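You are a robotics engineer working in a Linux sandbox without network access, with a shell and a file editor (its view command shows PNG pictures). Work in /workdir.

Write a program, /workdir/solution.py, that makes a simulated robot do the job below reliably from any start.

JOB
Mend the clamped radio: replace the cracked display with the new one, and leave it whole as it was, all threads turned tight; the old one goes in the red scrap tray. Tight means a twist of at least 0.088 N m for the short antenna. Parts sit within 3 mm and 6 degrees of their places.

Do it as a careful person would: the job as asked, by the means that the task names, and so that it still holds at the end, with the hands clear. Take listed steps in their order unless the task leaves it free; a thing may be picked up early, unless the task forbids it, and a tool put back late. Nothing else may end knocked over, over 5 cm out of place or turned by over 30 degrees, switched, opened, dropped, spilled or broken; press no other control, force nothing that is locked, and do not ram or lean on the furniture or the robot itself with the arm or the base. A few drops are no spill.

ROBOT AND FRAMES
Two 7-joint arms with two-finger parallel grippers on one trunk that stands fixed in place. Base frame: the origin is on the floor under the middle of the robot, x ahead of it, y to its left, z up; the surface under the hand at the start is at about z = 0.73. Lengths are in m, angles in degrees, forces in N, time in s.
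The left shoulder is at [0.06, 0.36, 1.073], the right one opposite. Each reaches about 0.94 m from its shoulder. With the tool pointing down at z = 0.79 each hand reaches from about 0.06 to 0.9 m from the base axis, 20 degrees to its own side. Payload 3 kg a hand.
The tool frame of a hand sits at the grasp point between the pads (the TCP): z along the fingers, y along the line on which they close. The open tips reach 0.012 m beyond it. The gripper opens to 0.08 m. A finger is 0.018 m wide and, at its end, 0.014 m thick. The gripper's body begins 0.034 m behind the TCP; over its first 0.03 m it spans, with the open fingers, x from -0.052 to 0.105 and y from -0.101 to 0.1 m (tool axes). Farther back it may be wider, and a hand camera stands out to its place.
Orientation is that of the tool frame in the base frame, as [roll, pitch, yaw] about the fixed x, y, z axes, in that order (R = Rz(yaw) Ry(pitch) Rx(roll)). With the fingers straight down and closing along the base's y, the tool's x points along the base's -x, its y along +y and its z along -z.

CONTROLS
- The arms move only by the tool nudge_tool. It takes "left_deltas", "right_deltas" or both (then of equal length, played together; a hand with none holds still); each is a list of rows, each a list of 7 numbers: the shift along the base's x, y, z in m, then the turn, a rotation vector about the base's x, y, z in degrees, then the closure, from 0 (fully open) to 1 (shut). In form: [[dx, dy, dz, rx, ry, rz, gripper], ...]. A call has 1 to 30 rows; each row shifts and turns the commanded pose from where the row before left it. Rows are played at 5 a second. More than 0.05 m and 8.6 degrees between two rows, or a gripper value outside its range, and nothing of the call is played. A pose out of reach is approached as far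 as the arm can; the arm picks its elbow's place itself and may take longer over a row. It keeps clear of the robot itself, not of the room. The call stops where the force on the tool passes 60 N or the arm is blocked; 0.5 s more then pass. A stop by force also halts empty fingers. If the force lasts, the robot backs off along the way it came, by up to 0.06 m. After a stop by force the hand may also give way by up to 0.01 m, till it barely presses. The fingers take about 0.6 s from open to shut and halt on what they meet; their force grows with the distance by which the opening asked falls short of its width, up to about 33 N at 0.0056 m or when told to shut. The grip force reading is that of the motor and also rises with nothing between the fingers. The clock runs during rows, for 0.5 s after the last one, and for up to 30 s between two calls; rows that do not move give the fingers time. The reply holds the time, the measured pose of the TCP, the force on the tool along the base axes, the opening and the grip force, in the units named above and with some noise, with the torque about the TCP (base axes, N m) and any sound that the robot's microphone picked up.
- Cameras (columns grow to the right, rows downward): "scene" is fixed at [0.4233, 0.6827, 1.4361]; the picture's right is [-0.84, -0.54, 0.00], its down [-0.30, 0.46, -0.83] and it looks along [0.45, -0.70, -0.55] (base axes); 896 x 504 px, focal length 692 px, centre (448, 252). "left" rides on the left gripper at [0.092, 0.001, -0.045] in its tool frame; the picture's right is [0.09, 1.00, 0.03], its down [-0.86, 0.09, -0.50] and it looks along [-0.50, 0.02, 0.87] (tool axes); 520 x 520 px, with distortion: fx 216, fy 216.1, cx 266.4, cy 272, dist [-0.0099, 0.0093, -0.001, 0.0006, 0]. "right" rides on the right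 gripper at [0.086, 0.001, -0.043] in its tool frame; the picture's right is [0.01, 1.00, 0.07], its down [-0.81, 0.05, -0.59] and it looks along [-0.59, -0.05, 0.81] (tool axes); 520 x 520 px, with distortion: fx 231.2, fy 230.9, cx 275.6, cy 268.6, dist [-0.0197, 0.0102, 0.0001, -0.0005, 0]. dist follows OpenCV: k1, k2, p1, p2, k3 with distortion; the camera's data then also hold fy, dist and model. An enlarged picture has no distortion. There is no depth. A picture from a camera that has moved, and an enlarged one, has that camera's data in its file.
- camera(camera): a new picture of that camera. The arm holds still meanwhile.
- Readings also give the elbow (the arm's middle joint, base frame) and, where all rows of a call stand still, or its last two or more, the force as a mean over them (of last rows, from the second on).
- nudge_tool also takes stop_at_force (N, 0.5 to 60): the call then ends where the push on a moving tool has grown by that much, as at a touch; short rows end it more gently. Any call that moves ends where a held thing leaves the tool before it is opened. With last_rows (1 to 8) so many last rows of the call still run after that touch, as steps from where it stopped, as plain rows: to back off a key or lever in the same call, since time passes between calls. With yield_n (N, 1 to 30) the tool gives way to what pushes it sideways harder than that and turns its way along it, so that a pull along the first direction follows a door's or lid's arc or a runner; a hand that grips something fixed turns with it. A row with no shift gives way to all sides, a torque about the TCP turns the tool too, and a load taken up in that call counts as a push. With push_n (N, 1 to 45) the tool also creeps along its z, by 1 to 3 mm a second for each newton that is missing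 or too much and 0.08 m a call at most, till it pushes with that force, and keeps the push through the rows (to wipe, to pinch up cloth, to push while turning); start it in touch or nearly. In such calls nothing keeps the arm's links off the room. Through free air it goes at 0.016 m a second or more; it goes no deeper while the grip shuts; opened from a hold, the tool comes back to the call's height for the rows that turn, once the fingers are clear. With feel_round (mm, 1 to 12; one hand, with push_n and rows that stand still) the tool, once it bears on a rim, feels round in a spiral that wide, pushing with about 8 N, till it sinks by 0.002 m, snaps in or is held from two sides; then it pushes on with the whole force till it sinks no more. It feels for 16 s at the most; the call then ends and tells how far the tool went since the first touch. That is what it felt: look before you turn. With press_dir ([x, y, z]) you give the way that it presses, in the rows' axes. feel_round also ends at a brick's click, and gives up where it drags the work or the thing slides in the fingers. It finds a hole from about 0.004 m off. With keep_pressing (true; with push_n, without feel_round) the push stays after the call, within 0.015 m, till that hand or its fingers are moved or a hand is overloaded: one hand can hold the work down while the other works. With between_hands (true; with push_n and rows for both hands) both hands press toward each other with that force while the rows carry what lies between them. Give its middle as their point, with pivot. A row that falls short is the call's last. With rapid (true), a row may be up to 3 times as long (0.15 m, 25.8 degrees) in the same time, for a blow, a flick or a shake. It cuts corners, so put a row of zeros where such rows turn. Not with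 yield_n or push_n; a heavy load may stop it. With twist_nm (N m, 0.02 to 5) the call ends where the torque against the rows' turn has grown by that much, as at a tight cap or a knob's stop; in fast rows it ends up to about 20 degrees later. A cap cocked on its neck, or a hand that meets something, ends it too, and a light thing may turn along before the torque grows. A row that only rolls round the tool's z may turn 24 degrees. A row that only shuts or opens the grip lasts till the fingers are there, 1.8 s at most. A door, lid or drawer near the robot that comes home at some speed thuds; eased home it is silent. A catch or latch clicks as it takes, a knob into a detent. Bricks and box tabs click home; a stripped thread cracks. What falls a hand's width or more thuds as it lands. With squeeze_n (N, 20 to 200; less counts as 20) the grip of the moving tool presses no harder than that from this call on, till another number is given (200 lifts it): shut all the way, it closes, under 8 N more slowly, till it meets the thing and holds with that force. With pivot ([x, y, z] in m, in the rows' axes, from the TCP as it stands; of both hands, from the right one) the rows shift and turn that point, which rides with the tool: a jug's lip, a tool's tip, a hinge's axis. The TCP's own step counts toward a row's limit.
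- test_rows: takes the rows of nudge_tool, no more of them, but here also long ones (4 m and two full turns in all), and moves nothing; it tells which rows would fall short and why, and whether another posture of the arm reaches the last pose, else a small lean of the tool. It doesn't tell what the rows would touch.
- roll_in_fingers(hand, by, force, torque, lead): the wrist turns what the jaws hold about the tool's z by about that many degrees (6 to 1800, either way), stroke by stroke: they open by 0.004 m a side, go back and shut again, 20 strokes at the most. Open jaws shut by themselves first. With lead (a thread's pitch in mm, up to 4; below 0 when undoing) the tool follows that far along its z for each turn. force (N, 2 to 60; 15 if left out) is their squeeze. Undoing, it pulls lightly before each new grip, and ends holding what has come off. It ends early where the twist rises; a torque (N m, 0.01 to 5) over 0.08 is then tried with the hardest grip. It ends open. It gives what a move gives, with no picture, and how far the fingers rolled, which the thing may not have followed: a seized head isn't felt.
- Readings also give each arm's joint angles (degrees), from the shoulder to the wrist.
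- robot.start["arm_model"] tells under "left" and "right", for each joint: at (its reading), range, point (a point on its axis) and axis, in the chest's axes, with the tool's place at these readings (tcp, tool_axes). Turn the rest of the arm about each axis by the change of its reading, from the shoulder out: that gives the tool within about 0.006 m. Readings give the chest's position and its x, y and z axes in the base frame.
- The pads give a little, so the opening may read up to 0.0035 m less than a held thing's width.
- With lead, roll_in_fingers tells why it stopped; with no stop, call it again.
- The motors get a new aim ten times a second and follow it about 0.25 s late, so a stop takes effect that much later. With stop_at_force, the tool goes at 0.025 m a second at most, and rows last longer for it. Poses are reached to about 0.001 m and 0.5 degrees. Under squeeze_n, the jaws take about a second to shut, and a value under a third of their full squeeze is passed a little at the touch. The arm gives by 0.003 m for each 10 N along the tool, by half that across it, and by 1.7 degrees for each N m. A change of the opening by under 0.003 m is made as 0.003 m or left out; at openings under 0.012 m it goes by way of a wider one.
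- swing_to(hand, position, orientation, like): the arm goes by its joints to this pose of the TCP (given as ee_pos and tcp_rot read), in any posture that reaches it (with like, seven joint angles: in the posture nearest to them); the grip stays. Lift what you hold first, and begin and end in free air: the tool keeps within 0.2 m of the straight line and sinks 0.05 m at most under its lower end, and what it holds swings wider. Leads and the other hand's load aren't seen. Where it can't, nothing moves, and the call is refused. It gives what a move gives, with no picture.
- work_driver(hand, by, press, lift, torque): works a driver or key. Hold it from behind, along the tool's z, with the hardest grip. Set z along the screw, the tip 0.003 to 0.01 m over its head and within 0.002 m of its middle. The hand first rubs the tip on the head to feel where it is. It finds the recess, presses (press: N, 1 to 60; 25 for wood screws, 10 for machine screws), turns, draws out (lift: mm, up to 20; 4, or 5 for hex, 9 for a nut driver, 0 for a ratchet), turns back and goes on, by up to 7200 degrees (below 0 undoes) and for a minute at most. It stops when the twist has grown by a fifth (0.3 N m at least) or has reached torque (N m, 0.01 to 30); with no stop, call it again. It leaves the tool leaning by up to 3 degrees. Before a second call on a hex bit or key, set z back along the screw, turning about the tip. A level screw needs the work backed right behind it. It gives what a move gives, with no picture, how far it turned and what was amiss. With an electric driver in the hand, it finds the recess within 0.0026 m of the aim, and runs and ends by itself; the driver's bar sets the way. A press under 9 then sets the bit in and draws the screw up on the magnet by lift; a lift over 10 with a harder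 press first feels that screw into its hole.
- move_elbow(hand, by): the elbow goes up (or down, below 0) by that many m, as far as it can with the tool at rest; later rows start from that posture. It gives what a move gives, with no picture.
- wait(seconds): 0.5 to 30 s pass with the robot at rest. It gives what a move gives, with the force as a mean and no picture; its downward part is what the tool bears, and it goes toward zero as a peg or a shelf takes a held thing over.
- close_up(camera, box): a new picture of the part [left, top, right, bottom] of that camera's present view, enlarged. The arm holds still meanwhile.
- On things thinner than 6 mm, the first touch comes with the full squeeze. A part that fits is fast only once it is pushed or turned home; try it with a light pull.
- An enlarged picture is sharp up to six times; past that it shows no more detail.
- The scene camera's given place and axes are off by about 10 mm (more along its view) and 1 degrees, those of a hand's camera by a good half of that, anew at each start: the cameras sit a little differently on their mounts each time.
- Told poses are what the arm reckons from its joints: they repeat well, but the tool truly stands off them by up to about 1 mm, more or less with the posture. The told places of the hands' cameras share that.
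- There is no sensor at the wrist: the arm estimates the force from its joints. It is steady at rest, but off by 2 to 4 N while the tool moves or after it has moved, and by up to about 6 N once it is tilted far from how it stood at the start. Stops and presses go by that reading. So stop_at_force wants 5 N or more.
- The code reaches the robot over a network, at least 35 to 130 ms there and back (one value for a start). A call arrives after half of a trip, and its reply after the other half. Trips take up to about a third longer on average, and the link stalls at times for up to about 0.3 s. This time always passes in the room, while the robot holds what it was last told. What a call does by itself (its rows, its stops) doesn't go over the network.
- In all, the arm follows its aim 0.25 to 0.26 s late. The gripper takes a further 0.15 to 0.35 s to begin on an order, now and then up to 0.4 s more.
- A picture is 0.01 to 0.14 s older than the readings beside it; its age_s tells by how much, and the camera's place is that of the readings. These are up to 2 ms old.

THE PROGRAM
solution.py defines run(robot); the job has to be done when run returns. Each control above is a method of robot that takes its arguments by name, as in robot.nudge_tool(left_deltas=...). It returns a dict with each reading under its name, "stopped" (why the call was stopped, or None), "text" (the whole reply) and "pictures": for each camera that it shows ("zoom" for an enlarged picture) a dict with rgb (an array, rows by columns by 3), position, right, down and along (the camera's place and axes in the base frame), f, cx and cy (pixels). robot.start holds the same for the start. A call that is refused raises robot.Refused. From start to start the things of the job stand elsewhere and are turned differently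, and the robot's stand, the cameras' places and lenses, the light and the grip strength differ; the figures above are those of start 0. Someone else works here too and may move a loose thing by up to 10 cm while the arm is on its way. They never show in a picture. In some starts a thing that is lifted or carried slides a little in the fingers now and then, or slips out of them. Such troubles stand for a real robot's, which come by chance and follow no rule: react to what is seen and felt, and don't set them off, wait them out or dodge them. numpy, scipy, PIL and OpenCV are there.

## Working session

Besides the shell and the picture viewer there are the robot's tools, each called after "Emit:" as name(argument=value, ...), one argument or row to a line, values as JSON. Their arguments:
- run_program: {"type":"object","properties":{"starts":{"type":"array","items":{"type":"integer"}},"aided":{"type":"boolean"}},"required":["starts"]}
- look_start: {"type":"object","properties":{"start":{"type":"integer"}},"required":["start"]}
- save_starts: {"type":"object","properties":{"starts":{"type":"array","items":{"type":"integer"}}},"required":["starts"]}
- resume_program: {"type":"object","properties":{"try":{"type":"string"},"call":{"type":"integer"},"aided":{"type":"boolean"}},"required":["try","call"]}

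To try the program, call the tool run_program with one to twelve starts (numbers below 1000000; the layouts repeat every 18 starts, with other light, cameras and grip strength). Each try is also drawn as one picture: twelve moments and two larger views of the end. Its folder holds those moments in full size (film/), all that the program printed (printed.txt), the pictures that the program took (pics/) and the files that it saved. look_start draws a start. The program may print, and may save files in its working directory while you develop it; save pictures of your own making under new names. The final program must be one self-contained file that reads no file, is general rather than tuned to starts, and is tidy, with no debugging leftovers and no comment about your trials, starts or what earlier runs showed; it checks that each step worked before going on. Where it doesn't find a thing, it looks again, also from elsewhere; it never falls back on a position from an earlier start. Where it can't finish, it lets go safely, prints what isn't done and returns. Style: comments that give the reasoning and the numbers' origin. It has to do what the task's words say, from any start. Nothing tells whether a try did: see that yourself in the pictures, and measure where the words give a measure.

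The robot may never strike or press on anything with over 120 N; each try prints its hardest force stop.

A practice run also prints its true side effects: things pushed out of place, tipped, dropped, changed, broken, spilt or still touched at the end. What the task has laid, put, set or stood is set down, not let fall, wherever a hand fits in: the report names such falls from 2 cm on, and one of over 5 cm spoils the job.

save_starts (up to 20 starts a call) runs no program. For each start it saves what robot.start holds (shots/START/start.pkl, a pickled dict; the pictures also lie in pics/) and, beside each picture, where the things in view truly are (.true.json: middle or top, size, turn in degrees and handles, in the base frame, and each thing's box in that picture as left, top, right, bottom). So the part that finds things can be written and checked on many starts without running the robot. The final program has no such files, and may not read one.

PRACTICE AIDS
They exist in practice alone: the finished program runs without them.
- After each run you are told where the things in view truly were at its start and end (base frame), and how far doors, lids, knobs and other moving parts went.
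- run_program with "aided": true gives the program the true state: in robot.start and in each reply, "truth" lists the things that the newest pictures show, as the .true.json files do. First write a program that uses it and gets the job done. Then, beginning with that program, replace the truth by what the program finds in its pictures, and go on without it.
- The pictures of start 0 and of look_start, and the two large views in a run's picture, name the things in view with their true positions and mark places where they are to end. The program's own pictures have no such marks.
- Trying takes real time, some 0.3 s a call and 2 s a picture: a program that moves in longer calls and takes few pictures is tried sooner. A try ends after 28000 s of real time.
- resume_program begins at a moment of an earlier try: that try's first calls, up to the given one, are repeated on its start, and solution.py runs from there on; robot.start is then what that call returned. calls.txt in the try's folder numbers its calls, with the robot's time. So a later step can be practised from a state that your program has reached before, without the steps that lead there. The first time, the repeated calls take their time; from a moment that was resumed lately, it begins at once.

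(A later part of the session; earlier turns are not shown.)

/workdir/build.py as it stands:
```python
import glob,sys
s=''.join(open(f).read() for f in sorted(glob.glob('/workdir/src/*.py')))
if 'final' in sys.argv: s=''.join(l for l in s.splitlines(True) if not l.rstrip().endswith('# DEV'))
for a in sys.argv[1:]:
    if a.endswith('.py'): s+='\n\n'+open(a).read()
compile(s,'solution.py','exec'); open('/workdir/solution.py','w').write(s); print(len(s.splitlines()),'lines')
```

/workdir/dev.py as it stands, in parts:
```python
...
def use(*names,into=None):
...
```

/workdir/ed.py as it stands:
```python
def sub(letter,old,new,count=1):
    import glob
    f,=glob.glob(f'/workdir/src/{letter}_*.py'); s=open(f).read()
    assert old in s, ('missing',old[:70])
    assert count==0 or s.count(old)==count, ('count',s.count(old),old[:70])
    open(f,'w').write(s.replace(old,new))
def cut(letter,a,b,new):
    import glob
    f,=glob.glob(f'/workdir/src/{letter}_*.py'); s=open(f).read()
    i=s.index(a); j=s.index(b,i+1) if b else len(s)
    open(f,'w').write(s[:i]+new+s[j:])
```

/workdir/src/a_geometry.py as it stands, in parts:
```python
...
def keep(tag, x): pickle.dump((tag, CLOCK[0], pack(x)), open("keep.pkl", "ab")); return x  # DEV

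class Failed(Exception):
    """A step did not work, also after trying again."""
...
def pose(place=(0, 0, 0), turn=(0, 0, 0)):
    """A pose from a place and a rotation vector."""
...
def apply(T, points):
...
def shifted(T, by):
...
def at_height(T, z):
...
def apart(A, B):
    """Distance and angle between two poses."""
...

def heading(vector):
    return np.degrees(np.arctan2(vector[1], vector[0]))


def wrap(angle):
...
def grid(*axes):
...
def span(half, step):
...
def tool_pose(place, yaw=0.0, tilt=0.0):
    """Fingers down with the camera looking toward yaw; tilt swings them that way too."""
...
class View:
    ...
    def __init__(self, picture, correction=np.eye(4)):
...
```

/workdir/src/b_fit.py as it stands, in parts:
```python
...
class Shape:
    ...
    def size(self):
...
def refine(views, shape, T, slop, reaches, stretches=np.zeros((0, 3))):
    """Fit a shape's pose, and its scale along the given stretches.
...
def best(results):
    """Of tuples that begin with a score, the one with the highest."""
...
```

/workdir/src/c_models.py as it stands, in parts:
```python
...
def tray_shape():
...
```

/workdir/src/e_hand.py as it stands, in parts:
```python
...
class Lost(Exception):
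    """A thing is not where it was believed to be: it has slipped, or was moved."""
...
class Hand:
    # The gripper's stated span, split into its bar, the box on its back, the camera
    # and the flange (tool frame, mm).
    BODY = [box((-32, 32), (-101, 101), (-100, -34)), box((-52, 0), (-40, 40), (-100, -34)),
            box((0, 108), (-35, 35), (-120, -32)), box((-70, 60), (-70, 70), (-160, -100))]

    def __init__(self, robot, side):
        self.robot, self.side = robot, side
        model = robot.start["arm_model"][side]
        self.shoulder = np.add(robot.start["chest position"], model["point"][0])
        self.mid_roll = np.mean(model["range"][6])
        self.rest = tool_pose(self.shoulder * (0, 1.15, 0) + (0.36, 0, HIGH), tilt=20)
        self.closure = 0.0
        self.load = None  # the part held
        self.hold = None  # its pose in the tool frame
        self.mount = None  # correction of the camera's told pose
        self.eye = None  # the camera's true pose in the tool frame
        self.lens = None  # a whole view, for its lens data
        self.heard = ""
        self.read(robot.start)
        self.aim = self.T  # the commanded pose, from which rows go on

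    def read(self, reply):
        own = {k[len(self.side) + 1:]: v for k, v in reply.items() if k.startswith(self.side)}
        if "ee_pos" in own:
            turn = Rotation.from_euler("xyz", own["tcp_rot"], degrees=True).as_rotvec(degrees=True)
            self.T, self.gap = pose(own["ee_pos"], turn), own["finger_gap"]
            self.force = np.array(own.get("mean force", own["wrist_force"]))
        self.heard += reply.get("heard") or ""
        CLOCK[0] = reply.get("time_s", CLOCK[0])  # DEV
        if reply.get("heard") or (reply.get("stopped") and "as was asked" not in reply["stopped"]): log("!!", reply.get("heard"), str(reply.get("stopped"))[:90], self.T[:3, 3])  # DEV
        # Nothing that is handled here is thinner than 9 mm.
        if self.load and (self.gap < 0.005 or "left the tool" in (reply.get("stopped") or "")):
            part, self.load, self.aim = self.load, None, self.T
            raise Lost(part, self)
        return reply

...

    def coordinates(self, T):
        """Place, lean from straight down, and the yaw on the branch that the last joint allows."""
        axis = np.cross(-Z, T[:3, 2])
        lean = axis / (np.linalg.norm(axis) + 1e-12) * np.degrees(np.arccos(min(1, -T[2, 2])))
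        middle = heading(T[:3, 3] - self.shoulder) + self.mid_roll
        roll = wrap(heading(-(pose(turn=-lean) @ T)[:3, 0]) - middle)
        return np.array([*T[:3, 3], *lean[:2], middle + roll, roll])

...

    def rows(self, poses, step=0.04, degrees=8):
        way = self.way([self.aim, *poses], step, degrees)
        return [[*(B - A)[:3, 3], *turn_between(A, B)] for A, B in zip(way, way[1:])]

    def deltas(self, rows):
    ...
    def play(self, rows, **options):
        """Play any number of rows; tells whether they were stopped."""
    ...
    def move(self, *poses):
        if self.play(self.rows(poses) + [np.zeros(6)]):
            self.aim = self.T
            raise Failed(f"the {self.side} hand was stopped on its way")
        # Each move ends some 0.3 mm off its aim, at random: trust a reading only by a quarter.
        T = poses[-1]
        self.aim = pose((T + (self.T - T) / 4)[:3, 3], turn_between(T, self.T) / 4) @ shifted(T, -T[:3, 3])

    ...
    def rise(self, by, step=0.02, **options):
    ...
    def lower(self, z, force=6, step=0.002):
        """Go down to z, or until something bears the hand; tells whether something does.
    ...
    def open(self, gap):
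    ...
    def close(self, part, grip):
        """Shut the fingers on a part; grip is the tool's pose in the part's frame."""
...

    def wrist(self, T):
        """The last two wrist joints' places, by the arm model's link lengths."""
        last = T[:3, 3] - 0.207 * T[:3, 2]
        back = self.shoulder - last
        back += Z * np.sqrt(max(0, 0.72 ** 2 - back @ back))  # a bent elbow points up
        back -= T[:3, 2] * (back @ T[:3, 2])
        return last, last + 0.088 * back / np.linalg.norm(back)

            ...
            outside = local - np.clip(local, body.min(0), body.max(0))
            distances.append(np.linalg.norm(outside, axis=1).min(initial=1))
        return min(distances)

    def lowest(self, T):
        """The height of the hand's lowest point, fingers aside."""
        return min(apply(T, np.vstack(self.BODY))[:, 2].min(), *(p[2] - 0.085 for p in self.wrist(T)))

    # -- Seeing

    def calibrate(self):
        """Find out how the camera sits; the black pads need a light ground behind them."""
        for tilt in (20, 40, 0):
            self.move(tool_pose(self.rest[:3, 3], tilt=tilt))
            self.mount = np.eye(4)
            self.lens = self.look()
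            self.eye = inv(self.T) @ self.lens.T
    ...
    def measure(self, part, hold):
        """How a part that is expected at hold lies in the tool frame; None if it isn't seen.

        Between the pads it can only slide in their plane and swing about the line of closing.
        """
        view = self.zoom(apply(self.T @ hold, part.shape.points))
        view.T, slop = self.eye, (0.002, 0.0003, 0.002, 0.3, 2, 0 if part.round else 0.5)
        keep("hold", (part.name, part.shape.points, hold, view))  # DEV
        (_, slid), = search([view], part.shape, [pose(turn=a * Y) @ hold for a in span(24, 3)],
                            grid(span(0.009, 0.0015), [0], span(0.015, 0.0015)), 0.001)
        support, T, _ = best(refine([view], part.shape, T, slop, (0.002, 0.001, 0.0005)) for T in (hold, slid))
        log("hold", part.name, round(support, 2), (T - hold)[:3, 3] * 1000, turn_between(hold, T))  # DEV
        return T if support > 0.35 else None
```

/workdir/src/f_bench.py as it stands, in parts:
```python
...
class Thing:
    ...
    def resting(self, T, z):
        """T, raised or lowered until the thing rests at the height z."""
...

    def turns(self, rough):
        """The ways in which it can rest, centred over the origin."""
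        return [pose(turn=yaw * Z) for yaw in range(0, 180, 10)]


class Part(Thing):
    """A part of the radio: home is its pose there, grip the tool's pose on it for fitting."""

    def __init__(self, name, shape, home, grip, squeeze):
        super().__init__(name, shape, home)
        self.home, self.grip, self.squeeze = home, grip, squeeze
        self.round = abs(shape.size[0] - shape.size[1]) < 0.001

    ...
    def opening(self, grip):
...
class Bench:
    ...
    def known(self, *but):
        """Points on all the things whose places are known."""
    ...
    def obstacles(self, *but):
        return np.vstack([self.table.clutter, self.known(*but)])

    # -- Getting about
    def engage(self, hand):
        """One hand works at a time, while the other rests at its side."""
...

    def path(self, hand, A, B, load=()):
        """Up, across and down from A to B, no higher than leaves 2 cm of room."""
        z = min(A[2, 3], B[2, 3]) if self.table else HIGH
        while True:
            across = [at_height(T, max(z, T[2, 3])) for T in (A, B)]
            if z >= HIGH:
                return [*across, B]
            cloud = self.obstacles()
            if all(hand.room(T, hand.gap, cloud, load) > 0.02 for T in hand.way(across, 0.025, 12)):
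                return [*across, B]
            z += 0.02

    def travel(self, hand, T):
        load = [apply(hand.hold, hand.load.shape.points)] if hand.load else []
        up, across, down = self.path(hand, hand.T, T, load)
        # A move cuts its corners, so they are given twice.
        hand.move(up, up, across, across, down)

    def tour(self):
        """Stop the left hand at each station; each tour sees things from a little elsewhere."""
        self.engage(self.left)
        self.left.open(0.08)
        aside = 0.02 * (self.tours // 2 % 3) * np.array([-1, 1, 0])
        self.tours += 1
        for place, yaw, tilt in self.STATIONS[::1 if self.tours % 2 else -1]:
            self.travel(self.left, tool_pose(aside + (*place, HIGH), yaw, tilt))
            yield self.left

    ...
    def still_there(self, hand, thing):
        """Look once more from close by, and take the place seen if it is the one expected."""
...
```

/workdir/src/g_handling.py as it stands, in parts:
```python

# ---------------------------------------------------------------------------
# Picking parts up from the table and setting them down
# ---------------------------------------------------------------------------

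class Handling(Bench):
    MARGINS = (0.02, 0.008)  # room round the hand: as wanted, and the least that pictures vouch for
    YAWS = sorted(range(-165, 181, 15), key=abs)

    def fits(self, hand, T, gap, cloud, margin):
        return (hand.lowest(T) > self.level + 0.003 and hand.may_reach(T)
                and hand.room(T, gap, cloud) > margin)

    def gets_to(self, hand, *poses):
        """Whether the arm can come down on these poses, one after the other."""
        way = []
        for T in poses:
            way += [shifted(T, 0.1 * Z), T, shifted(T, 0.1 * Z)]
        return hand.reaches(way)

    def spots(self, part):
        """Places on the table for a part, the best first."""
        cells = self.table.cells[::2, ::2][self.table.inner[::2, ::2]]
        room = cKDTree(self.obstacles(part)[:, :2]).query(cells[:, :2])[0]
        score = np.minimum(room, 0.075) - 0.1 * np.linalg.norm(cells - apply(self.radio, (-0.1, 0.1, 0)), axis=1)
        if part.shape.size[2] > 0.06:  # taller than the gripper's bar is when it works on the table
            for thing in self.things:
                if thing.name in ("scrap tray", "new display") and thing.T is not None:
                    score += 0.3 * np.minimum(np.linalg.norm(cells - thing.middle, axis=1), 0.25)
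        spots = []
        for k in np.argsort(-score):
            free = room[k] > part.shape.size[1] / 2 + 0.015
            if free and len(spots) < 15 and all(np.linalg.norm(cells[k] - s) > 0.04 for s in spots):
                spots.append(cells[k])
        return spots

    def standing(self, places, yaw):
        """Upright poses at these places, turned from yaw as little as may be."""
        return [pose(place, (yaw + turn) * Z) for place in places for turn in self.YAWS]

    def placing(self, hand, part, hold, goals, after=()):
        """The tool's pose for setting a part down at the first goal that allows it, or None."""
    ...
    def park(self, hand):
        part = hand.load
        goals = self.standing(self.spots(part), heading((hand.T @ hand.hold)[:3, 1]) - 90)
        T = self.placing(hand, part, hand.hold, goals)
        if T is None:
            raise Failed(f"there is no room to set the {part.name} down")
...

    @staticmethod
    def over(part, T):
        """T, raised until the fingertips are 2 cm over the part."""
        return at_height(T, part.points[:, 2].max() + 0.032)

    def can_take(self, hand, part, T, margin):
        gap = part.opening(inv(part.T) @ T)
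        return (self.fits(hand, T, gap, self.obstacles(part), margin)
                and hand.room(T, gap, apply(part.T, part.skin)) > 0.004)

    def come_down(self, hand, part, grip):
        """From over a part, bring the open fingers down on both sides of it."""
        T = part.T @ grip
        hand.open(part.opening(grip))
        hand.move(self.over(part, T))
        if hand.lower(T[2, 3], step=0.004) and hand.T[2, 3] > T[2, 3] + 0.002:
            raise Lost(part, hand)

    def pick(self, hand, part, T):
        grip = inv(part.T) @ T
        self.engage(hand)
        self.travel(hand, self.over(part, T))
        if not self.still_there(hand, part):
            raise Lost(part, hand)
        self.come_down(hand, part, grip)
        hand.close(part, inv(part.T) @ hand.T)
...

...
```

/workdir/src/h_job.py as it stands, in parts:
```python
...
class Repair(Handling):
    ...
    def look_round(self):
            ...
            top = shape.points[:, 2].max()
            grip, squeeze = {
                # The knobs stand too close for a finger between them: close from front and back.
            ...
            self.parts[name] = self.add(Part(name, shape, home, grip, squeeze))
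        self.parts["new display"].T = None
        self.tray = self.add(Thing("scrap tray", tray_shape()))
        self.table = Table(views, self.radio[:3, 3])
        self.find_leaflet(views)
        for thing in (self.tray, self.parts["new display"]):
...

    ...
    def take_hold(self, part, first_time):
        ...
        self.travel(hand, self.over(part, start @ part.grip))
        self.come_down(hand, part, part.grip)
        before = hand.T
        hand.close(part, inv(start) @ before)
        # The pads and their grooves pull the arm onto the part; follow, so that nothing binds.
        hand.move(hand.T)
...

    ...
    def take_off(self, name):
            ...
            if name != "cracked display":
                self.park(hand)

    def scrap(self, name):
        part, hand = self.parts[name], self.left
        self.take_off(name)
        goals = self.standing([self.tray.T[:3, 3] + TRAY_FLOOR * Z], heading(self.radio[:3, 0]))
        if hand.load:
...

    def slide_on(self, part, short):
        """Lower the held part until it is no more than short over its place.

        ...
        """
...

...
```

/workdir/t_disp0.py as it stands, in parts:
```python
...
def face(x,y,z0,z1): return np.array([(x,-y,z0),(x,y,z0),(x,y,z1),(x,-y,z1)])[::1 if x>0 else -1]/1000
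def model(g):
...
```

View /workdir/pics/a.png

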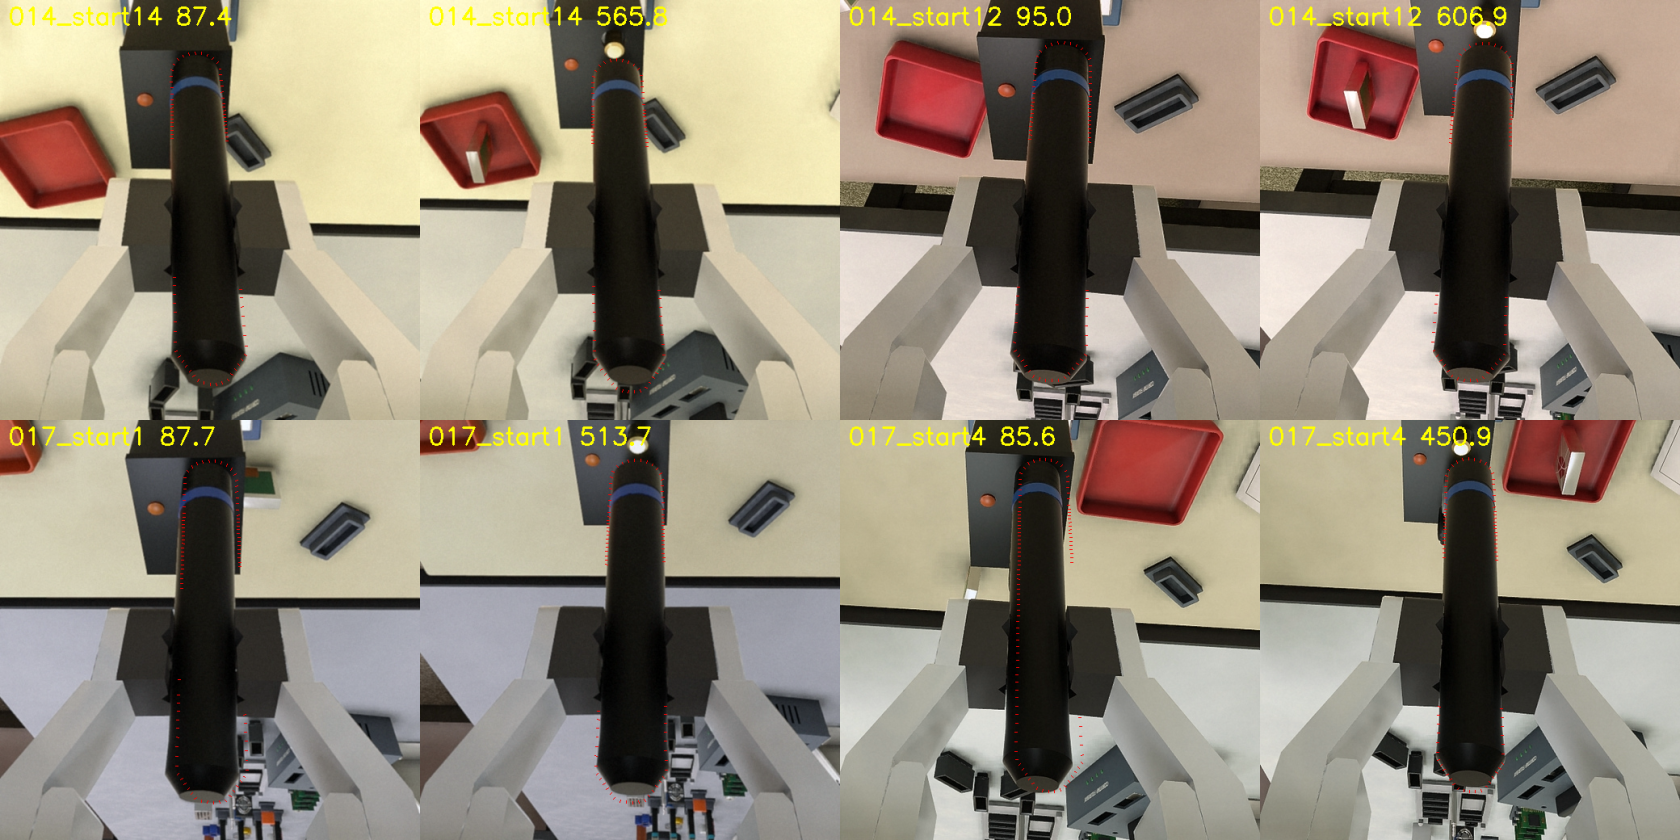

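```bash
cd /workdir && cp -r src src_v1 && python3 - <<'E'
from ed import *
sub('a','''def heading(vector):''','''def unit(vectors):
    return vectors / (np.linalg.norm(vectors, axis=-1, keepdims=True) + 1e-12)


def dot(a, b):
    return np.sum(a * b, axis=-1, keepdims=True)


def heading(vector):''')
cut('e',"    # The gripper's stated span","    def __init__(self, robot",'''    # Balls (x, y, z, radius in mm; tool frame) round the gripper's bar, the box on its back,
    # the camera on its stalk and the flange, measured in pictures of the hand.
    BODY = np.vstack([grid([0], span(84, 21), (-58, -95), [26]), grid([-41], span(28, 28), [-70], [24]),
                      [(55, 0, -88, 16), (94, 0, -72, 28), (0, 55, -133, 44)],
                      grid([0], [0], (-135, -180, -235), [52])]) / 1000

''')
sub('e','''        self.mid_roll = np.mean(model["range"][6])
''','''        self.sense = np.sign(-np.dot(model["axis"][6], model["tool_axes"][2]))  # of the last joint
        self.mid_roll = self.sense * np.mean(model["range"][6])
''')
sub('e','''            self.force = np.array(own.get("mean force", own["wrist_force"]))
''','''            self.roll = self.sense * own["joint angles"][6] - self.mid_roll
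            self.force = np.array(own.get("mean force", own["wrist_force"])); self.q = own["joint angles"]  # DEV
''')
cut('e','    def coordinates(self','    def rows(self','''    @staticmethod
    def coordinates(T):
        """Place, lean from straight down, and yaw."""
        lean = unit(np.cross(-Z, T[:3, 2])) * np.degrees(np.arccos(min(1, -T[2, 2])))
        return np.array([*T[:3, 3], *lean[:2], heading(-(pose(turn=-lean) @ T)[:3, 0])])

    def way(self, poses, step, degrees):
        """Poses through the given ones, at most step and degrees apart.

        The yaw goes round the way that keeps the last joint within its range.
        """
        out, roll = [poses[0]], self.roll
        for A, B in zip(poses, poses[1:]):
            a = self.coordinates(A)
            d = self.coordinates(B) - a
            d[5] = wrap(d[5])
            if abs(d[5]) > 3 or np.linalg.norm(d[:2]) > 0.02:
                before, roll = roll, self.posture(B[None])[1][0]
                d[5] += 360 * round((roll - before - d[5]) / 360)
            count = max(np.linalg.norm(d[:3]) / step, (np.linalg.norm(d[3:5]) + abs(d[5])) / degrees)
            out += [pose(c[:3], (*c[3:5], 0)) @ tool_pose((0, 0, 0), c[5])
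                    for c in np.linspace(a, a + d, int(count) + 2)[1:]]
        return out

''')
sub('e','''        if self.play(self.rows(poses) + [np.zeros(6)]):
            self.aim = self.T
            raise Failed(f"the {self.side} hand was stopped on its way")
        # Each move ends some 0.3 mm off its aim, at random: trust a reading only by a quarter.
        T = poses[-1]
''','''        stopped, T = self.play(self.rows(poses) + [np.zeros(6)]), poses[-1]
        distance, angle = apart(self.T, T)
        if abs(self.posture(T[None])[1][0] - self.roll) > 20: log("roll guess", self.posture(T[None])[1].round(), round(self.roll), self.q, self.coordinates(T))  # DEV
        if stopped or distance > 0.005 or angle > 3:
            self.aim = self.T
            log("off", distance, angle, self.q)  # DEV
            raise Failed(f"the {self.side} hand did not get where it was sent")
        # Each move ends some 0.3 mm off its aim, at random: trust a reading only by a quarter.
''')
cut('e','    def wrist(self','    # -- Seeing','''    def posture(self, poses):
        """Guess how the arm stands at each of some poses, with its elbow up.

        Returns the ease (1: well within reach, under 0: out of it), the last joint's angle from
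        the middle of its range, and points along the forearm. Lengths are the arm model's.
        """
        upper, fore, offset, hand = 0.3266, 0.3928, 0.088, 0.207
        x, z = poses[:, :3, 0], poses[:, :3, 2]
        last = poses[:, :3, 3] - hand * z
        back = unit(self.shoulder - last)
        for _ in range(3):
            line = last + offset * back - self.shoulder
            length, normal = np.sqrt(dot(line, line)), unit(np.cross(Z, line))
            # The forearm's axis passes over the elbow, by 12 degrees as seen from the wrist.
            dip = np.arccos(np.clip((fore ** 2 + length ** 2 - upper ** 2) / (2 * fore * length), -1, 1)) + 0.21
            forearm = np.cos(dip) * unit(line) + np.sin(dip) * np.cross(normal, unit(line))
            # A nearly straight wrist keeps its hinge level.
            hinge = np.cross(forearm, z) + 0.4 * dot(forearm, z) ** 4 * normal
            back = unit(np.cross(hinge, z))
        roll = wrap(np.degrees(np.arctan2(dot(np.cross(x, back), z), dot(x, back))) - self.mid_roll)
        ease = np.hstack([(upper + fore - 0.006 - length) / 0.03, (length - 0.25) / 0.1,
                          (152 - abs(roll)) / 30, (dot(hinge, normal) + 0.1) / 0.4]).min(1)
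        points = [last + offset * back - along * forearm + across * unit(hinge)
                  for along, across in grid((0, 0.07, 0.14, 0.21), span(0.07, 0.07))]
        return np.minimum(ease, 1), roll[:, 0], np.stack(points, 1)

    def room(self, poses, gap, obstacles, level, load=np.zeros((0, 3))):
        """For each pose, how far the arm, the hand and a load's points keep from a tree of obstacles.

        It is negative where the arm or the hand's body comes down to the given level.
        """
        # The fingers feel their way, so they are taken 5 mm thinner than they are.
        fingers = np.array([(0, 7, 3, 6), (0, 14, -12, 7), (0, 22, -28, 9)]) / 1000 + (0, gap / 2, 0, 0)
        light = np.vstack([fingers, fingers * (1, -1, 1, 1), np.pad(load, ((0, 0), (0, 1)))])
        balls, forearm = np.vstack([light, self.BODY]), self.posture(poses)[2]
        centres = np.hstack([balls[:, :3] @ poses[:, :3, :3].transpose(0, 2, 1) + poses[:, None, :3, 3], forearm])
        radii = np.append(balls[:, 3], [0.06] * forearm.shape[1])
        room = (obstacles.query(centres, distance_upper_bound=0.09)[0] - radii).min(1)
        lowest = (centres[..., 2] - radii)[:, len(light):].min(1)
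        return np.where(lowest > level + 0.002, room, -1)

    def reaches(self, poses):
        reply = self.robot.test_rows(**self.deltas(self.rows(poses, 0.5, 90)))
        if "every row is in reach" not in reply["text"]: log("short:", reply["text"][:150], self.coordinates(poses[-1]))  # DEV
        return "every row is in reach" in reply["text"]

''')
cut('e','        support, T, _ = best(refine([view]','        log("hold"','''        (support, T, _), other = (refine([view], part.shape, T, slop, (0.002, 0.001, 0.0005)) for T in (hold, slid))
        if other[0] > support + 0.15:
            support, T, _ = other
''')
sub('e','return T if support > 0.35 else None','return T if support > 0.3 else None')
sub('f','''        return np.vstack([self.table.clutter, self.known(*but)])
''','''        return cKDTree(np.vstack([self.table.clutter, self.known(*but)]), balanced_tree=False, compact_nodes=False)
''')
cut('f','    def path(self','    def tour(self','''    def travel(self, hand, T):
        """Go up, across and down to T, no higher than leaves 2 cm of room."""
        ends = [hand.aim, T]
        load = apply(hand.hold, hand.load.skin) if hand.load else np.zeros((0, 3))
        obstacles = self.table and self.obstacles()
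        for z in [*np.arange(min(end[2, 3] for end in ends) if self.table else HIGH, HIGH, 0.02), HIGH]:
            up, across = (at_height(end, max(z, end[2, 3])) for end in ends)
            way = np.array(hand.way([up, across], 0.015, 8))
            if z == HIGH or hand.room(way, hand.gap, obstacles, self.level, load).min() > 0.02:
                # A move cuts its corners, so they are given twice.
                return hand.move(up, up, across, across, T)

''')
sub('f','''    def turns(self, rough):
        """The ways in which it can rest''','''    def settled(self, T, z):
        """How the thing comes to rest at the height z from T: on the face that is nearest to level."""
        up = max([*T[:3, :3].T, *-T[:3, :3].T], key=lambda axis: axis[2])
        middle = apply(T, self.shape.middle)
        turn = unit(np.cross(up, Z)) * np.degrees(np.arccos(min(1, up[2])))
        return self.resting(pose(middle, turn) @ shifted(T, -middle), z)

    def turns(self, rough):
        """The ways in which it can rest''')
open('src/g_handling.py','w').write('''

# ---------------------------------------------------------------------------
# Picking parts up from the table and setting them down
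# ---------------------------------------------------------------------------

class Handling(Bench):
    """Chooses among many poses by their cost: 0 is ideal, a few are fair, infinity is impossible."""

    def cost(self, hand, poses, gap, obstacles):
        """The hand wants 25 mm of room; 7 mm is the least that the pictures vouch for."""
        ease = hand.posture(poses)[0]
        room = np.zeros(len(poses))
        room[ease > 0] = hand.room(poses[ease > 0], gap, obstacles, self.level)
        tilt = np.arccos(np.minimum(-poses[:, 2, 2], 1))
        return np.where(room > 0.007, 2 * np.maximum(1 - room / 0.025, 0) + 0.5 * (1 - ease) + tilt, np.inf)

    @staticmethod
    def cheapest(hand, poses, costs, after=()):
        """The cheapest (cost, pose) that the arm can come down on, after some other poses."""
        for k in np.argsort(costs)[:6]:
            way = [shifted(T, up * Z) for T in (*after, poses[k]) for up in (0.1, 0, 0.1)]
            if costs[k] < np.inf and hand.reaches(way):
                return costs[k], poses[k]
        return np.inf, None

    def spots(self, part, wish):
        """Free places on the table for a part, near a point in the radio's frame, and their costs."""
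        cells = self.table.cells[::2, ::2][self.table.inner[::2, ::2]]
        room = cKDTree(self.obstacles().data[:, :2]).query(cells[:, :2])[0] - part.shape.size[1] / 2
        costs = 30 * np.maximum(0.06 - room, 0) + 4 * np.linalg.norm(cells - apply(self.radio, wish), axis=1)
        if part.tall:  # it would be in the way of the work at these two
            for thing in self.things:
                if thing.name in ("scrap tray", "new display") and thing.T is not None:
                    costs += 12 * np.maximum(0.22 - np.linalg.norm(cells - thing.middle, axis=1), 0)
        left, chosen = np.where(room > 0.02, costs, np.inf), []
        while len(chosen) < 14 and left.min() < np.inf:
            chosen.append(left.argmin())
            left[np.linalg.norm(cells - cells[chosen[-1]], axis=1) < 0.045] = np.inf
        return cells[chosen], costs[chosen] - costs.min()

    @staticmethod
    def stances(part, hold):
        """The ways to set a held part down at the origin, by tilting the tool: (cost, tool, part at rest).

        A part that leans by well under its tipping angle, and so sinks little, settles on that face.
        """
        for tilt in range(-90, 46, 5):
            held = tool_pose((0, 0, 0), 0, tilt) @ hold
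            held = part.resting(shifted(held, -apply(held, part.shape.middle)), 0)
            rest = part.settled(held, 0)
            length, _, height = np.ptp(apply(rest, part.shape.points), axis=0)
            lean, tipping = apart(held, rest)[1], np.degrees(np.arctan(length / height))
            if lean < 3:
                yield 0, rest @ inv(hold), rest
            elif lean < 0.6 * tipping and length * np.radians(lean) < 0.015:
                yield 1 + 3 * lean / tipping, held @ inv(hold), rest

    def placing(self, hand, part, stance, spots, drawback=None, after=()):
        """The best (cost, tool pose) for a stance, at any of the spots and any yaw.

        drawback gives a further cost for each pose in which the part would be left.
        """
        (lean_cost, tool, rest), (places, place_costs) = stance, spots
        yaws = np.array([pose(turn=yaw * Z) for yaw in range(0, 360, 15)])
        frames = np.tile(yaws, (len(places), 1, 1))
        frames[:, :3, 3] = np.repeat(places, len(yaws), axis=0)
        costs = (lean_cost + np.repeat(place_costs, len(yaws))
                 + self.cost(hand, frames @ tool, part.opening(inv(rest) @ tool), self.obstacles(part))
                 + abs(hand.posture(frames @ tool)[1]) / 1000)
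        if drawback:
            costs[costs < np.inf] += drawback(frames[costs < np.inf] @ rest)
        return self.cheapest(hand, frames @ tool, costs, after)

    def place_for_load(self, hand, spots):
        """The tool's pose for setting its load down upright at one of the spots, or None."""
        options = [self.placing(hand, hand.load, stance, spots)
                   for stance in self.stances(hand.load, hand.hold) if stance[2][2, 2] > 0.9]
        return min(options, key=lambda option: option[0])[1]

    def set_down(self, hand, T, onto=None):
        """Lower the load until it is borne, let go of it and rise clear."""
        part = hand.load
        log("placing", part.name, hand.side, T[:3, 3], hand.coordinates(T)[3:].round())  # DEV
        self.travel(hand, shifted(T, 0.035 * Z))
        if onto and not self.still_there(hand, onto):
            raise Lost(onto, hand)
        hand.measure(part, hand.hold)  # DEV
        if not hand.lower(T[2, 3] - 0.015, step=0.003):
            raise Failed(f"nothing bears the {part.name}")
        log("set down", part.name, round((hand.T - T)[2, 3] * 1000, 1))  # DEV
        left_at = hand.T @ hand.hold
        hand.open(part.opening(inv(hand.hold)))
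        part.T = part.settled(left_at, self.level + (TRAY_FLOOR if onto else 0))
        hand.move(self.over(part, hand.aim))
        if not self.still_there(hand, part):
            raise Lost(part, hand)

    def park(self, hand):
        """Set the load down on the table: tall parts to the left, others where both hands reach."""
        T = self.place_for_load(hand, self.spots(hand.load, hand.load.parking))
        if T is None:
            raise Failed(f"there is no room to set the {hand.load.name} down")
        self.set_down(hand, T)

    @staticmethod
    def over(part, T):
        """T, raised until the fingertips are 2 cm over the part."""
        return at_height(T, part.points[:, 2].max() + 0.032)

    def grasp(self, hand, part, grip):
        """From over a part, bring the open fingers down on both sides of it and shut them."""
        T = part.T @ grip
        hand.open(part.opening(grip))
        hand.move(self.over(part, T))
        if hand.lower(T[2, 3], step=0.004) and hand.T[2, 3] > T[2, 3] + 0.002:
            raise Lost(part, hand)
        hand.close(part, inv(part.T) @ at_height(T, hand.T[2, 3]))

    def pick(self, hand, part, T):
        grip = inv(part.T) @ T
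        log("pick", part.name, hand.side, T[:3, 3], hand.coordinates(T)[3:].round())  # DEV
        self.engage(hand)
        self.travel(hand, self.over(part, T))
        if not self.still_there(hand, part):
            raise Lost(part, hand)
        self.grasp(hand, part, grip)
        hand.rise(0.02, 0.007)

    def grips(self, part):
        """Tool poses that take a resting part across its width or depth."""
        if part.round and abs(part.T[2, 2]) > 0.9:
            yaws = range(0, 360, 30)
        else:
            yaws = [heading(axis) + turn for axis in part.T[:3, :2].T if abs(axis[2]) < 0.3 for turn in (-90, 90)]
        # The fingertips stay 3 mm over the table, the gripper's bar 1 cm over the part.
        floor = max(part.points[:, 2].max() - 0.022, part.points[:, 2].min() + 0.015)
        places = [apply(part.T, along * Z) for along in (part.grip[2, 3], part.shape.middle[2])]
        poses = np.array([tool_pose((*place[:2], max(place[2], floor)), yaw, tilt)
                          for place in places for yaw in yaws for tilt in range(-60, 31, 10)])
        return poses[self.left.room(poses, 0.2, cKDTree(apply(part.T, part.skin)), self.level) > 0.002]

    def carry(self, part, spots, drawback, onto=None):
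        """Move a resting part to one of the spots with whichever hand does it best; tells whether one can."""
        self.engage(None)
        keep("bench", self.frozen())  # DEV
        options, obstacles = [], self.obstacles(part)
        for hand, T in itertools.product((self.left, self.right), self.grips(part)):
            hold = inv(T) @ part.T
            cost = self.cost(hand, T[None], part.opening(inv(hold)), obstacles)[0] + (hand is self.right) / 2
            if cost < np.inf:
                for stance in self.stances(part, hold):
                    fixed = cost + 8 * (1 - stance[2][2, 2])  # upright is best, upside down worst
                    options.append((fixed + stance[0] + np.arccos(min(-stance[1][2, 2], 1)), fixed, hand, T, stance))
        plan = (np.inf,)
        for least, fixed, hand, T, stance in sorted(options, key=lambda option: option[0]):
            if least > plan[0] - 1:
                break
            cost, end = self.placing(hand, part, stance, spots, drawback, [T])
            if fixed + cost < plan[0]:
                plan = (fixed + cost, hand, T, end)
        log("carry", part.name, len(options), round(plan[0], 1))  # DEV
        if plan[0] == np.inf:
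            return False
        _, hand, T, end = plan
        self.pick(hand, part, T)
        self.set_down(hand, end, onto)
        return True

    def frozen(self):  # DEV
        hands = {k: {a: b for a, b in vars(v).items() if a not in ("robot", "lens", "load")} for k, v in vars(self).items() if isinstance(v, Hand)}  # DEV
        things = [(type(t).__name__, {**vars(t), "shape": vars(t.shape)}) for t in self.things]  # DEV
        return {"hands": hands, "things": things, "table": vars(self.table), "radio": self.radio, "level": self.level}  # DEV
    # DEV
    def fetch(self, part):
        """Get a part into the left hand, held as for fitting.

        One that lies, is out of reach or is badly turned is first stood up in a free place.
        """
        hand, gap = self.left, part.opening(part.grip)

        def drawback(rests):
            if part.round:
                return 0
            return np.minimum(self.cost(hand, rests @ part.grip, gap, self.obstacles(part)), 3) * (rests[:, 2, 2] > 0.9)

        for _ in range(5):
            self.engage(hand)
            if part.T[2, 2] > 0.9:
                poses = np.array([part.T @ pose(turn=yaw * Z) @ part.grip
                                  for yaw in range(0, 360, 15 if part.round else 360)])
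                costs = self.cost(hand, poses, gap, self.obstacles(part)) + abs(hand.posture(poses)[1]) / 1000
                _, T = self.cheapest(hand, poses, costs)
                if T is not None:
                    part.T = T @ inv(part.grip)
                    return self.pick(hand, part, T)
            if not self.carry(part, self.spots(part, part.parking), drawback):
                break
        raise Failed(f"no hand can take the {part.name} as it lies")
''')
sub('f','def __init__(self, name, shape, home, grip, squeeze):','def __init__(self, name, shape, home, grip, squeeze, parking):')
sub('f','''        self.home, self.grip, self.squeeze = home, grip, squeeze
''','''        self.home, self.grip, self.squeeze, self.parking = home, grip, squeeze, parking
        self.tall = shape.size[2] > 0.06  # higher than the gripper's bar at work on the table
''')
cut('h','            grip, squeeze = {','        self.parts["new display"].T','''            grip, squeeze, parking = {
                # The knobs stand too close for a finger between them: close from front and back.
                "antenna": (tool_pose((0, 0, top - 0.021), -90), 30, (-0.12, 0.25, 0)),
                "knob": (tool_pose((0, 0, 0.0145), -90), 200, (-0.13, 0.12, 0)),
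                "housing": (tool_pose((0, 0, top - 0.012)), 35, (0, 0.2, 0)),
                # 4 mm forward, to keep the fingers off the chassis behind it.
                "display": (tool_pose((-0.004, 0, top - 0.004)), 25, (-0.15, 0, 0)),
            }[name.split()[-1]]
            home = self.radio @ pose(np.array(place) * scale / 1000)
            self.parts[name] = self.add(Part(name, shape, home, grip, squeeze, parking))
''')
sub('h','''tray_shape()))
''','''tray_shape()))
        self.tray.skin = self.tray.skin[abs(self.tray.skin[:, :2]).max(1) > 0.042]  # it is hollow
''')
sub('h','''        self.come_down(hand, part, part.grip)
        before = hand.T
        hand.close(part, inv(start) @ before)
''','''        self.grasp(hand, part, part.grip)
        before = start @ part.grip  # DEV
''')
cut('h','        goals = self.standing([self.tray','    def slide_on','''        offsets = grid(span(0.018, 0.018), span(0.018, 0.018), [TRAY_FLOOR])
        spots = apply(self.tray.T, offsets), 30 * np.linalg.norm(offsets[:, :2], axis=1)
        if hand.load:
            T = self.place_for_load(hand, spots)
            if T is not None:
                return self.set_down(hand, T, self.tray)
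            self.park(hand)
        for _ in range(3):
            if abs(apply(inv(self.tray.T), part.middle)[:2]).max() < 0.04 or self.carry(part, spots, None, self.tray):
                return
            self.carry(part, self.spots(part, part.parking), None)
        raise Failed("no hand can bring the cracked display to the tray")

''')
sub('h','''                self.park(hand)

    def scrap''','''                self.park(hand)
                T = part.T; part.T = part.home; over = self.over(part, part.home @ part.grip); part.T = T; self.travel(hand, over); part.T = part.home; log("NEG"); self.still_there(hand, part); part.T = T  # DEV

    def scrap''')
E
python3 build.py; cat > t_post.py <<'E'
from dev import *; use('abcdefgh')
class Rb: start=pickle.load(open('shots/8/start.pkl','rb'))
for side in('left','right'):
    h=Hand(Rb,side); print(side,h.roll,h.posture(h.T[None])[:2])
h=Hand(Rb,'left')
for p,R,q,pic in pickle.load(open('runs/018_start8/hand.pkl','rb')):
    T=pose(p); T[:3,:3]=R; print(q[6]+45,h.posture(T[None])[:2])
E
python3 t_post.py; rm -f log.txt
```

```text
1556 lines
left 57.0 (array([1.]), array([60.2961]))
right -63.9 (array([1.]), array([-65.0679]))
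101.8 (array([1.]), array([100.1467]))
12.0 (array([1.]), array([9.8995]))
-77.1 (array([1.]), array([-79.9311]))
```

```bash
cd /workdir && python3 - <<'E'
from ed import *
sub('g','''    def grips(self, part):
        """Tool poses that take a resting part across its width or depth."""''','''    def grips(self, hand, part):
        """The (cost, tool pose) pairs that take a resting part across its width or depth."""''')
cut('g','        poses = np.array([tool_pose((*place[:2]','    def carry(','''        obstacles, itself = self.obstacles(part), cKDTree(apply(part.T, part.skin))
        for yaw in yaws:
            poses = np.array([tool_pose((*place[:2], max(place[2], floor)), yaw, tilt)
                              for place in places for tilt in range(-60, 31, 10)])
            costs = self.cost(hand, poses, part.opening(inv(part.T) @ poses[0]), obstacles)
            fine = (costs < np.inf) & (hand.room(poses, 0.2, itself, self.level) > 0.002)  # fingers aside
            yield from zip(costs[fine], poses[fine])

''')
cut('g','        options, obstacles = [], self.obstacles(part)','        plan = (np.inf,)','''        options = []
        for hand in (self.left, self.right):
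            for cost, T in self.grips(hand, part):
                for stance in self.stances(part, inv(T) @ part.T):
                    lean_cost, tool, rest = stance
                    # Upright is best and upside down worst; the left hand is the one that fits parts.
                    fixed = cost + 8 * (1 - rest[2, 2]) + 0.5 * (hand is self.right)
                    options.append((fixed + lean_cost + np.arccos(min(-tool[2, 2], 1)), fixed, hand, T, stance))
''')
E
python3 build.py; cat > lg.sh <<'E'
#!/bin/bash
# lg.sh RUN PATTERN : grep the logs of a run
for d in $(ls -d runs/$1_start* | sort -t t -k3 -n); do grep -E "$2" $d/log.txt | cut -c1-${3:-150} | sed "s/^/${d#runs/*_start} /"; done
E
chmod +x lg.sh
```

```text
1560 lines
```

Emit:
run_program(
  starts=[0,2,3,5,8,9],
)

```text
start 0: the program ran to its end; ended at 19 s after 14 calls; force stops 0; side effects: none; picture: runs/019_start0/film.png
truly, at the start (base frame, m): new display middle [0.9, -0.13, 0.75], turned 23.0 degrees; radio housing middle [0.699, 0.078, 0.825], turned -87.0 degrees; channel knob middle [0.706, 0.076, 0.897], turned -87.0 degrees; volume knob middle [0.707, 0.057, 0.896], turned -87.0 degrees; short antenna middle [0.705, 0.099, 0.93], turned -87.0 degrees; cracked display middle [0.692, 0.077, 0.856], turned -87.0 degrees; red scrap tray top [0.671, -0.069, 0.734], turned -139.0 degrees; brush cap middle [0.578, 0.395, 0.749], turned 93.0 degrees; scrap tray middle [0.671, -0.069, 0.741], turned -139.0 degrees; display holder middle [0.78, -0.185, 0.738], turned 35.0 degrees; tube cap middle [0.563, 0.467, 0.74], turned 137.0 degrees; battery pocket middle [0.602, -0.517, 0.755], turned -122.0 degrees
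truly, at the end (base frame, m): new display middle [0.9, -0.13, 0.75], turned 23.0 degrees; radio housing middle [0.699, 0.078, 0.825], turned -87.0 degrees; channel knob middle [0.706, 0.076, 0.897], turned -87.0 degrees; volume knob middle [0.707, 0.057, 0.896], turned -87.0 degrees; short antenna middle [0.705, 0.099, 0.93], turned -87.0 degrees; cracked display middle [0.692, 0.077, 0.856], turned -87.0 degrees; red scrap tray top [0.671, -0.069, 0.734], turned -139.0 degrees; scrap tray middle [0.671, -0.069, 0.741], turned -139.0 degrees; display holder middle [0.78, -0.185, 0.738], turned 35.0 degrees
Stopped: the left hand did not get where it was sent. Not done: find the radio, the tray and the new display; take off the antenna; take off the volume knob; take off the channel knob; take off the housing; put the cracked display in the tray; fit the new display; fit the housing; fit the channel knob; fit the volume knob; fit the antenna; take the hands away

start 2: the program ran to its end; ended at 19 s after 14 calls; force stops 0; side effects: none; picture: runs/019_start2/film.png
truly, at the start (base frame, m): new display middle [0.654, 0.005, 0.733], turned -175.0 degrees; radio housing middle [0.627, 0.117, 0.802], turned -90.0 degrees; channel knob middle [0.634, 0.115, 0.867], turned -90.0 degrees; volume knob middle [0.634, 0.097, 0.865], turned -90.0 degrees; short antenna middle [0.634, 0.137, 0.897], turned -90.0 degrees; cracked display middle [0.62, 0.117, 0.829], turned -90.0 degrees; red scrap tray top [0.529, -0.051, 0.719], turned 100.0 degrees; scrap tray middle [0.529, -0.051, 0.726], turned 100.0 degrees; display holder middle [0.735, -0.104, 0.722], turned 48.0 degrees; brush cap middle [0.556, 0.435, 0.736], turned 85.0 degrees
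truly, at the end (base frame, m): new display middle [0.654, 0.005, 0.733], turned -175.0 degrees; radio housing middle [0.627, 0.117, 0.802], turned -90.0 degrees; channel knob middle [0.634, 0.115, 0.867], turned -90.0 degrees; volume knob middle [0.634, 0.097, 0.865], turned -90.0 degrees; short antenna middle [0.634, 0.137, 0.897], turned -90.0 degrees; cracked display middle [0.62, 0.117, 0.829], turned -90.0 degrees; red scrap tray top [0.529, -0.051, 0.719], turned 100.0 degrees; display holder middle [0.735, -0.104, 0.722], turned 48.0 degrees; battery pocket middle [0.566, -0.53, 0.762], turned -125.0 degrees; scrap tray middle [0.529, -0.051, 0.726], turned 100.0 degrees; leaflet middle [0.972, 0.072, 0.843], turned -89.0 degrees
Stopped: the left hand did not get where it was sent. Not done: find the radio, the tray and the new display; take off the antenna; take off the volume knob; take off the channel knob; take off the housing; put the cracked display in the tray; fit the new display; fit the housing; fit the channel knob; fit the volume knob; fit the antenna; take the hands away

start 3: the program ran to its end; ended at 19 s after 14 calls; force stops 0; side effects: none; picture: runs/019_start3/film.png
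truly, at the start (base frame, m): new display middle [0.681, 0.127, 0.746], turned 142.0 degrees; radio housing middle [0.618, 0.053, 0.82], turned -92.0 degrees; channel knob middle [0.625, 0.05, 0.891], turned -92.0 degrees; volume knob middle [0.624, 0.032, 0.89], turned -92.0 degrees; short antenna middle [0.626, 0.073, 0.924], turned -92.0 degrees; cracked display middle [0.611, 0.053, 0.851], turned -92.0 degrees; red scrap tray top [0.503, -0.098, 0.729], turned 93.0 degrees; brush cap middle [0.573, 0.377, 0.744], turned 66.0 degrees; swab tube middle [0.629, 0.46, 0.758], turned -44.0 degrees; dusting brush middle [0.573, 0.497, 0.763], turned -110.0 degrees
truly, at the end (base frame, m): new display middle [0.681, 0.127, 0.746], turned 142.0 degrees; radio housing middle [0.618, 0.053, 0.82], turned -92.0 degrees; channel knob middle [0.625, 0.05, 0.891], turned -92.0 degrees; volume knob middle [0.624, 0.032, 0.89], turned -92.0 degrees; short antenna middle [0.626, 0.073, 0.924], turned -92.0 degrees; cracked display middle [0.611, 0.053, 0.851], turned -92.0 degrees; red scrap tray top [0.503, -0.098, 0.729], turned 93.0 degrees; leaflet middle [0.911, 0.098, 0.854], turned -89.0 degrees; display holder middle [0.678, -0.147, 0.734], turned 34.0 degrees; battery pocket middle [0.518, -0.588, 0.748], turned -101.0 degrees; antenna holder middle [0.758, 0.234, 0.738], turned -65.0 degrees; scrap tray middle [0.503, -0.098, 0.736], turned 93.0 degrees
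Stopped: the left hand did not get where it was sent. Not done: find the radio, the tray and the new display; take off the antenna; take off the volume knob; take off the channel knob; take off the housing; put the cracked display in the tray; fit the new display; fit the housing; fit the channel knob; fit the volume knob; fit the antenna; take the hands away

start 5: the program ran to its end; ended at 21 s after 14 calls; force stops 0; side effects: none; picture: runs/019_start5/film.png
truly, at the start (base frame, m): new display middle [0.728, -0.049, 0.742], turned -177.0 degrees; radio housing middle [0.712, 0.068, 0.811], turned -105.0 degrees; channel knob middle [0.718, 0.064, 0.877], turned -105.0 degrees; volume knob middle [0.713, 0.045, 0.876], turned -105.0 degrees; short antenna middle [0.724, 0.086, 0.907], turned -105.0 degrees; cracked display middle [0.705, 0.07, 0.839], turned -105.0 degrees; red scrap tray top [0.812, -0.031, 0.728], turned -81.0 degrees
truly, at the end (base frame, m): new display middle [0.728, -0.049, 0.742], turned -177.0 degrees; radio housing middle [0.712, 0.068, 0.811], turned -105.0 degrees; channel knob middle [0.718, 0.064, 0.877], turned -105.0 degrees; volume knob middle [0.713, 0.045, 0.876], turned -105.0 degrees; short antenna middle [0.724, 0.086, 0.907], turned -105.0 degrees; cracked display middle [0.705, 0.07, 0.839], turned -105.0 degrees; red scrap tray top [0.812, -0.031, 0.728], turned -81.0 degrees; battery pocket middle [0.489, -0.547, 0.756], turned -105.0 degrees; scrap tray middle [0.812, -0.031, 0.735], turned -81.0 degrees; display holder middle [0.698, -0.143, 0.731], turned -60.0 degrees; battery pocket middle [0.569, -0.568, 0.756], turned -117.0 degrees
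Stopped: the left hand did not get where it was sent. Not done: find the radio, the tray and the new display; take off the antenna; take off the volume knob; take off the channel knob; take off the housing; put the cracked display in the tray; fit the new display; fit the housing; fit the channel knob; fit the volume knob; fit the antenna; take the hands away

start 8: the program ran to its end; ended at 20 s after 14 calls; force stops 0; side effects: none; picture: runs/019_start8/film.png
truly, at the start (base frame, m): new display middle [0.824, -0.046, 0.71], turned -46.0 degrees; radio housing middle [0.603, 0.111, 0.78], turned -86.0 degrees; channel knob middle [0.61, 0.109, 0.846], turned -86.0 degrees; volume knob middle [0.612, 0.091, 0.844], turned -86.0 degrees; short antenna middle [0.609, 0.131, 0.876], turned -86.0 degrees; cracked display middle [0.596, 0.11, 0.808], turned -86.0 degrees; red scrap tray top [0.507, -0.059, 0.696], turned -117.0 degrees; scrap tray middle [0.507, -0.059, 0.703], turned -117.0 degrees; swab tube middle [0.545, 0.444, 0.725], turned -86.0 degrees; battery pocket middle [0.609, -0.425, 0.75], turned -120.0 degrees; brush cap middle [0.483, 0.47, 0.711], turned 144.0 degrees; tube cap middle [0.37, 0.44, 0.701], turned 75.0 degrees; dusting brush middle [0.589, 0.502, 0.73], turned -74.0 degrees
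truly, at the end (base frame, m): new display middle [0.824, -0.046, 0.71], turned -46.0 degrees; radio housing middle [0.603, 0.111, 0.78], turned -86.0 degrees; channel knob middle [0.61, 0.109, 0.846], turned -86.0 degrees; volume knob middle [0.612, 0.091, 0.844], turned -86.0 degrees; short antenna middle [0.609, 0.131, 0.876], turned -86.0 degrees; cracked display middle [0.596, 0.11, 0.808], turned -86.0 degrees; red scrap tray top [0.507, -0.059, 0.696], turned -117.0 degrees; display holder middle [0.739, -0.005, 0.699], turned -53.0 degrees; battery pocket middle [0.609, -0.425, 0.75], turned -120.0 degrees
Stopped: the left hand did not get where it was sent. Not done: find the radio, the tray and the new display; take off the antenna; take off the volume knob; take off the channel knob; take off the housing; put the cracked display in the tray; fit the new display; fit the housing; fit the channel knob; fit the volume knob; fit the antenna; take the hands away

start 9: the program ran to its end; ended at 20 s after 14 calls; force stops 0; side effects: none; picture: runs/019_start9/film.png
truly, at the start (base frame, m): new display middle [0.744, -0.114, 0.755], turned 58.0 degrees; radio housing middle [0.691, 0.044, 0.823], turned -80.0 degrees; channel knob middle [0.698, 0.043, 0.889], turned -80.0 degrees; volume knob middle [0.702, 0.025, 0.888], turned -80.0 degrees; short antenna middle [0.694, 0.065, 0.919], turned -80.0 degrees; cracked display middle [0.684, 0.042, 0.851], turned -80.0 degrees; red scrap tray top [0.817, 0.011, 0.741], turned -119.0 degrees; swab tube middle [0.662, 0.372, 0.774], turned -131.0 degrees; brush cap middle [0.501, 0.407, 0.758], turned 46.0 degrees; tube cap middle [0.408, 0.392, 0.747], turned 101.0 degrees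; dusting brush middle [0.534, 0.475, 0.779], turned -114.0 degrees; air blower middle [0.756, 0.353, 0.792], turned -76.0 degrees; bottle cap middle [0.413, 0.465, 0.75], turned 61.0 degrees
truly, at the end (base frame, m): new display middle [0.744, -0.114, 0.755], turned 58.0 degrees; radio housing middle [0.691, 0.044, 0.823], turned -80.0 degrees; channel knob middle [0.698, 0.043, 0.889], turned -80.0 degrees; volume knob middle [0.702, 0.025, 0.888], turned -80.0 degrees; short antenna middle [0.694, 0.065, 0.919], turned -80.0 degrees; cracked display middle [0.684, 0.042, 0.851], turned -80.0 degrees; red scrap tray top [0.817, 0.011, 0.741], turned -119.0 degrees; scrap tray middle [0.817, 0.011, 0.748], turned -119.0 degrees; leaflet middle [1.019, 0.067, 0.874], turned -82.0 degrees
Stopped: the left hand did not get where it was sent. Not done: find the radio, the tray and the new display; take off the antenna; take off the volume knob; take off the channel knob; take off the housing; put the cracked display in the tray; fit the new display; fit the housing; fit the channel knob; fit the volume knob; fit the antenna; take the hands away
```

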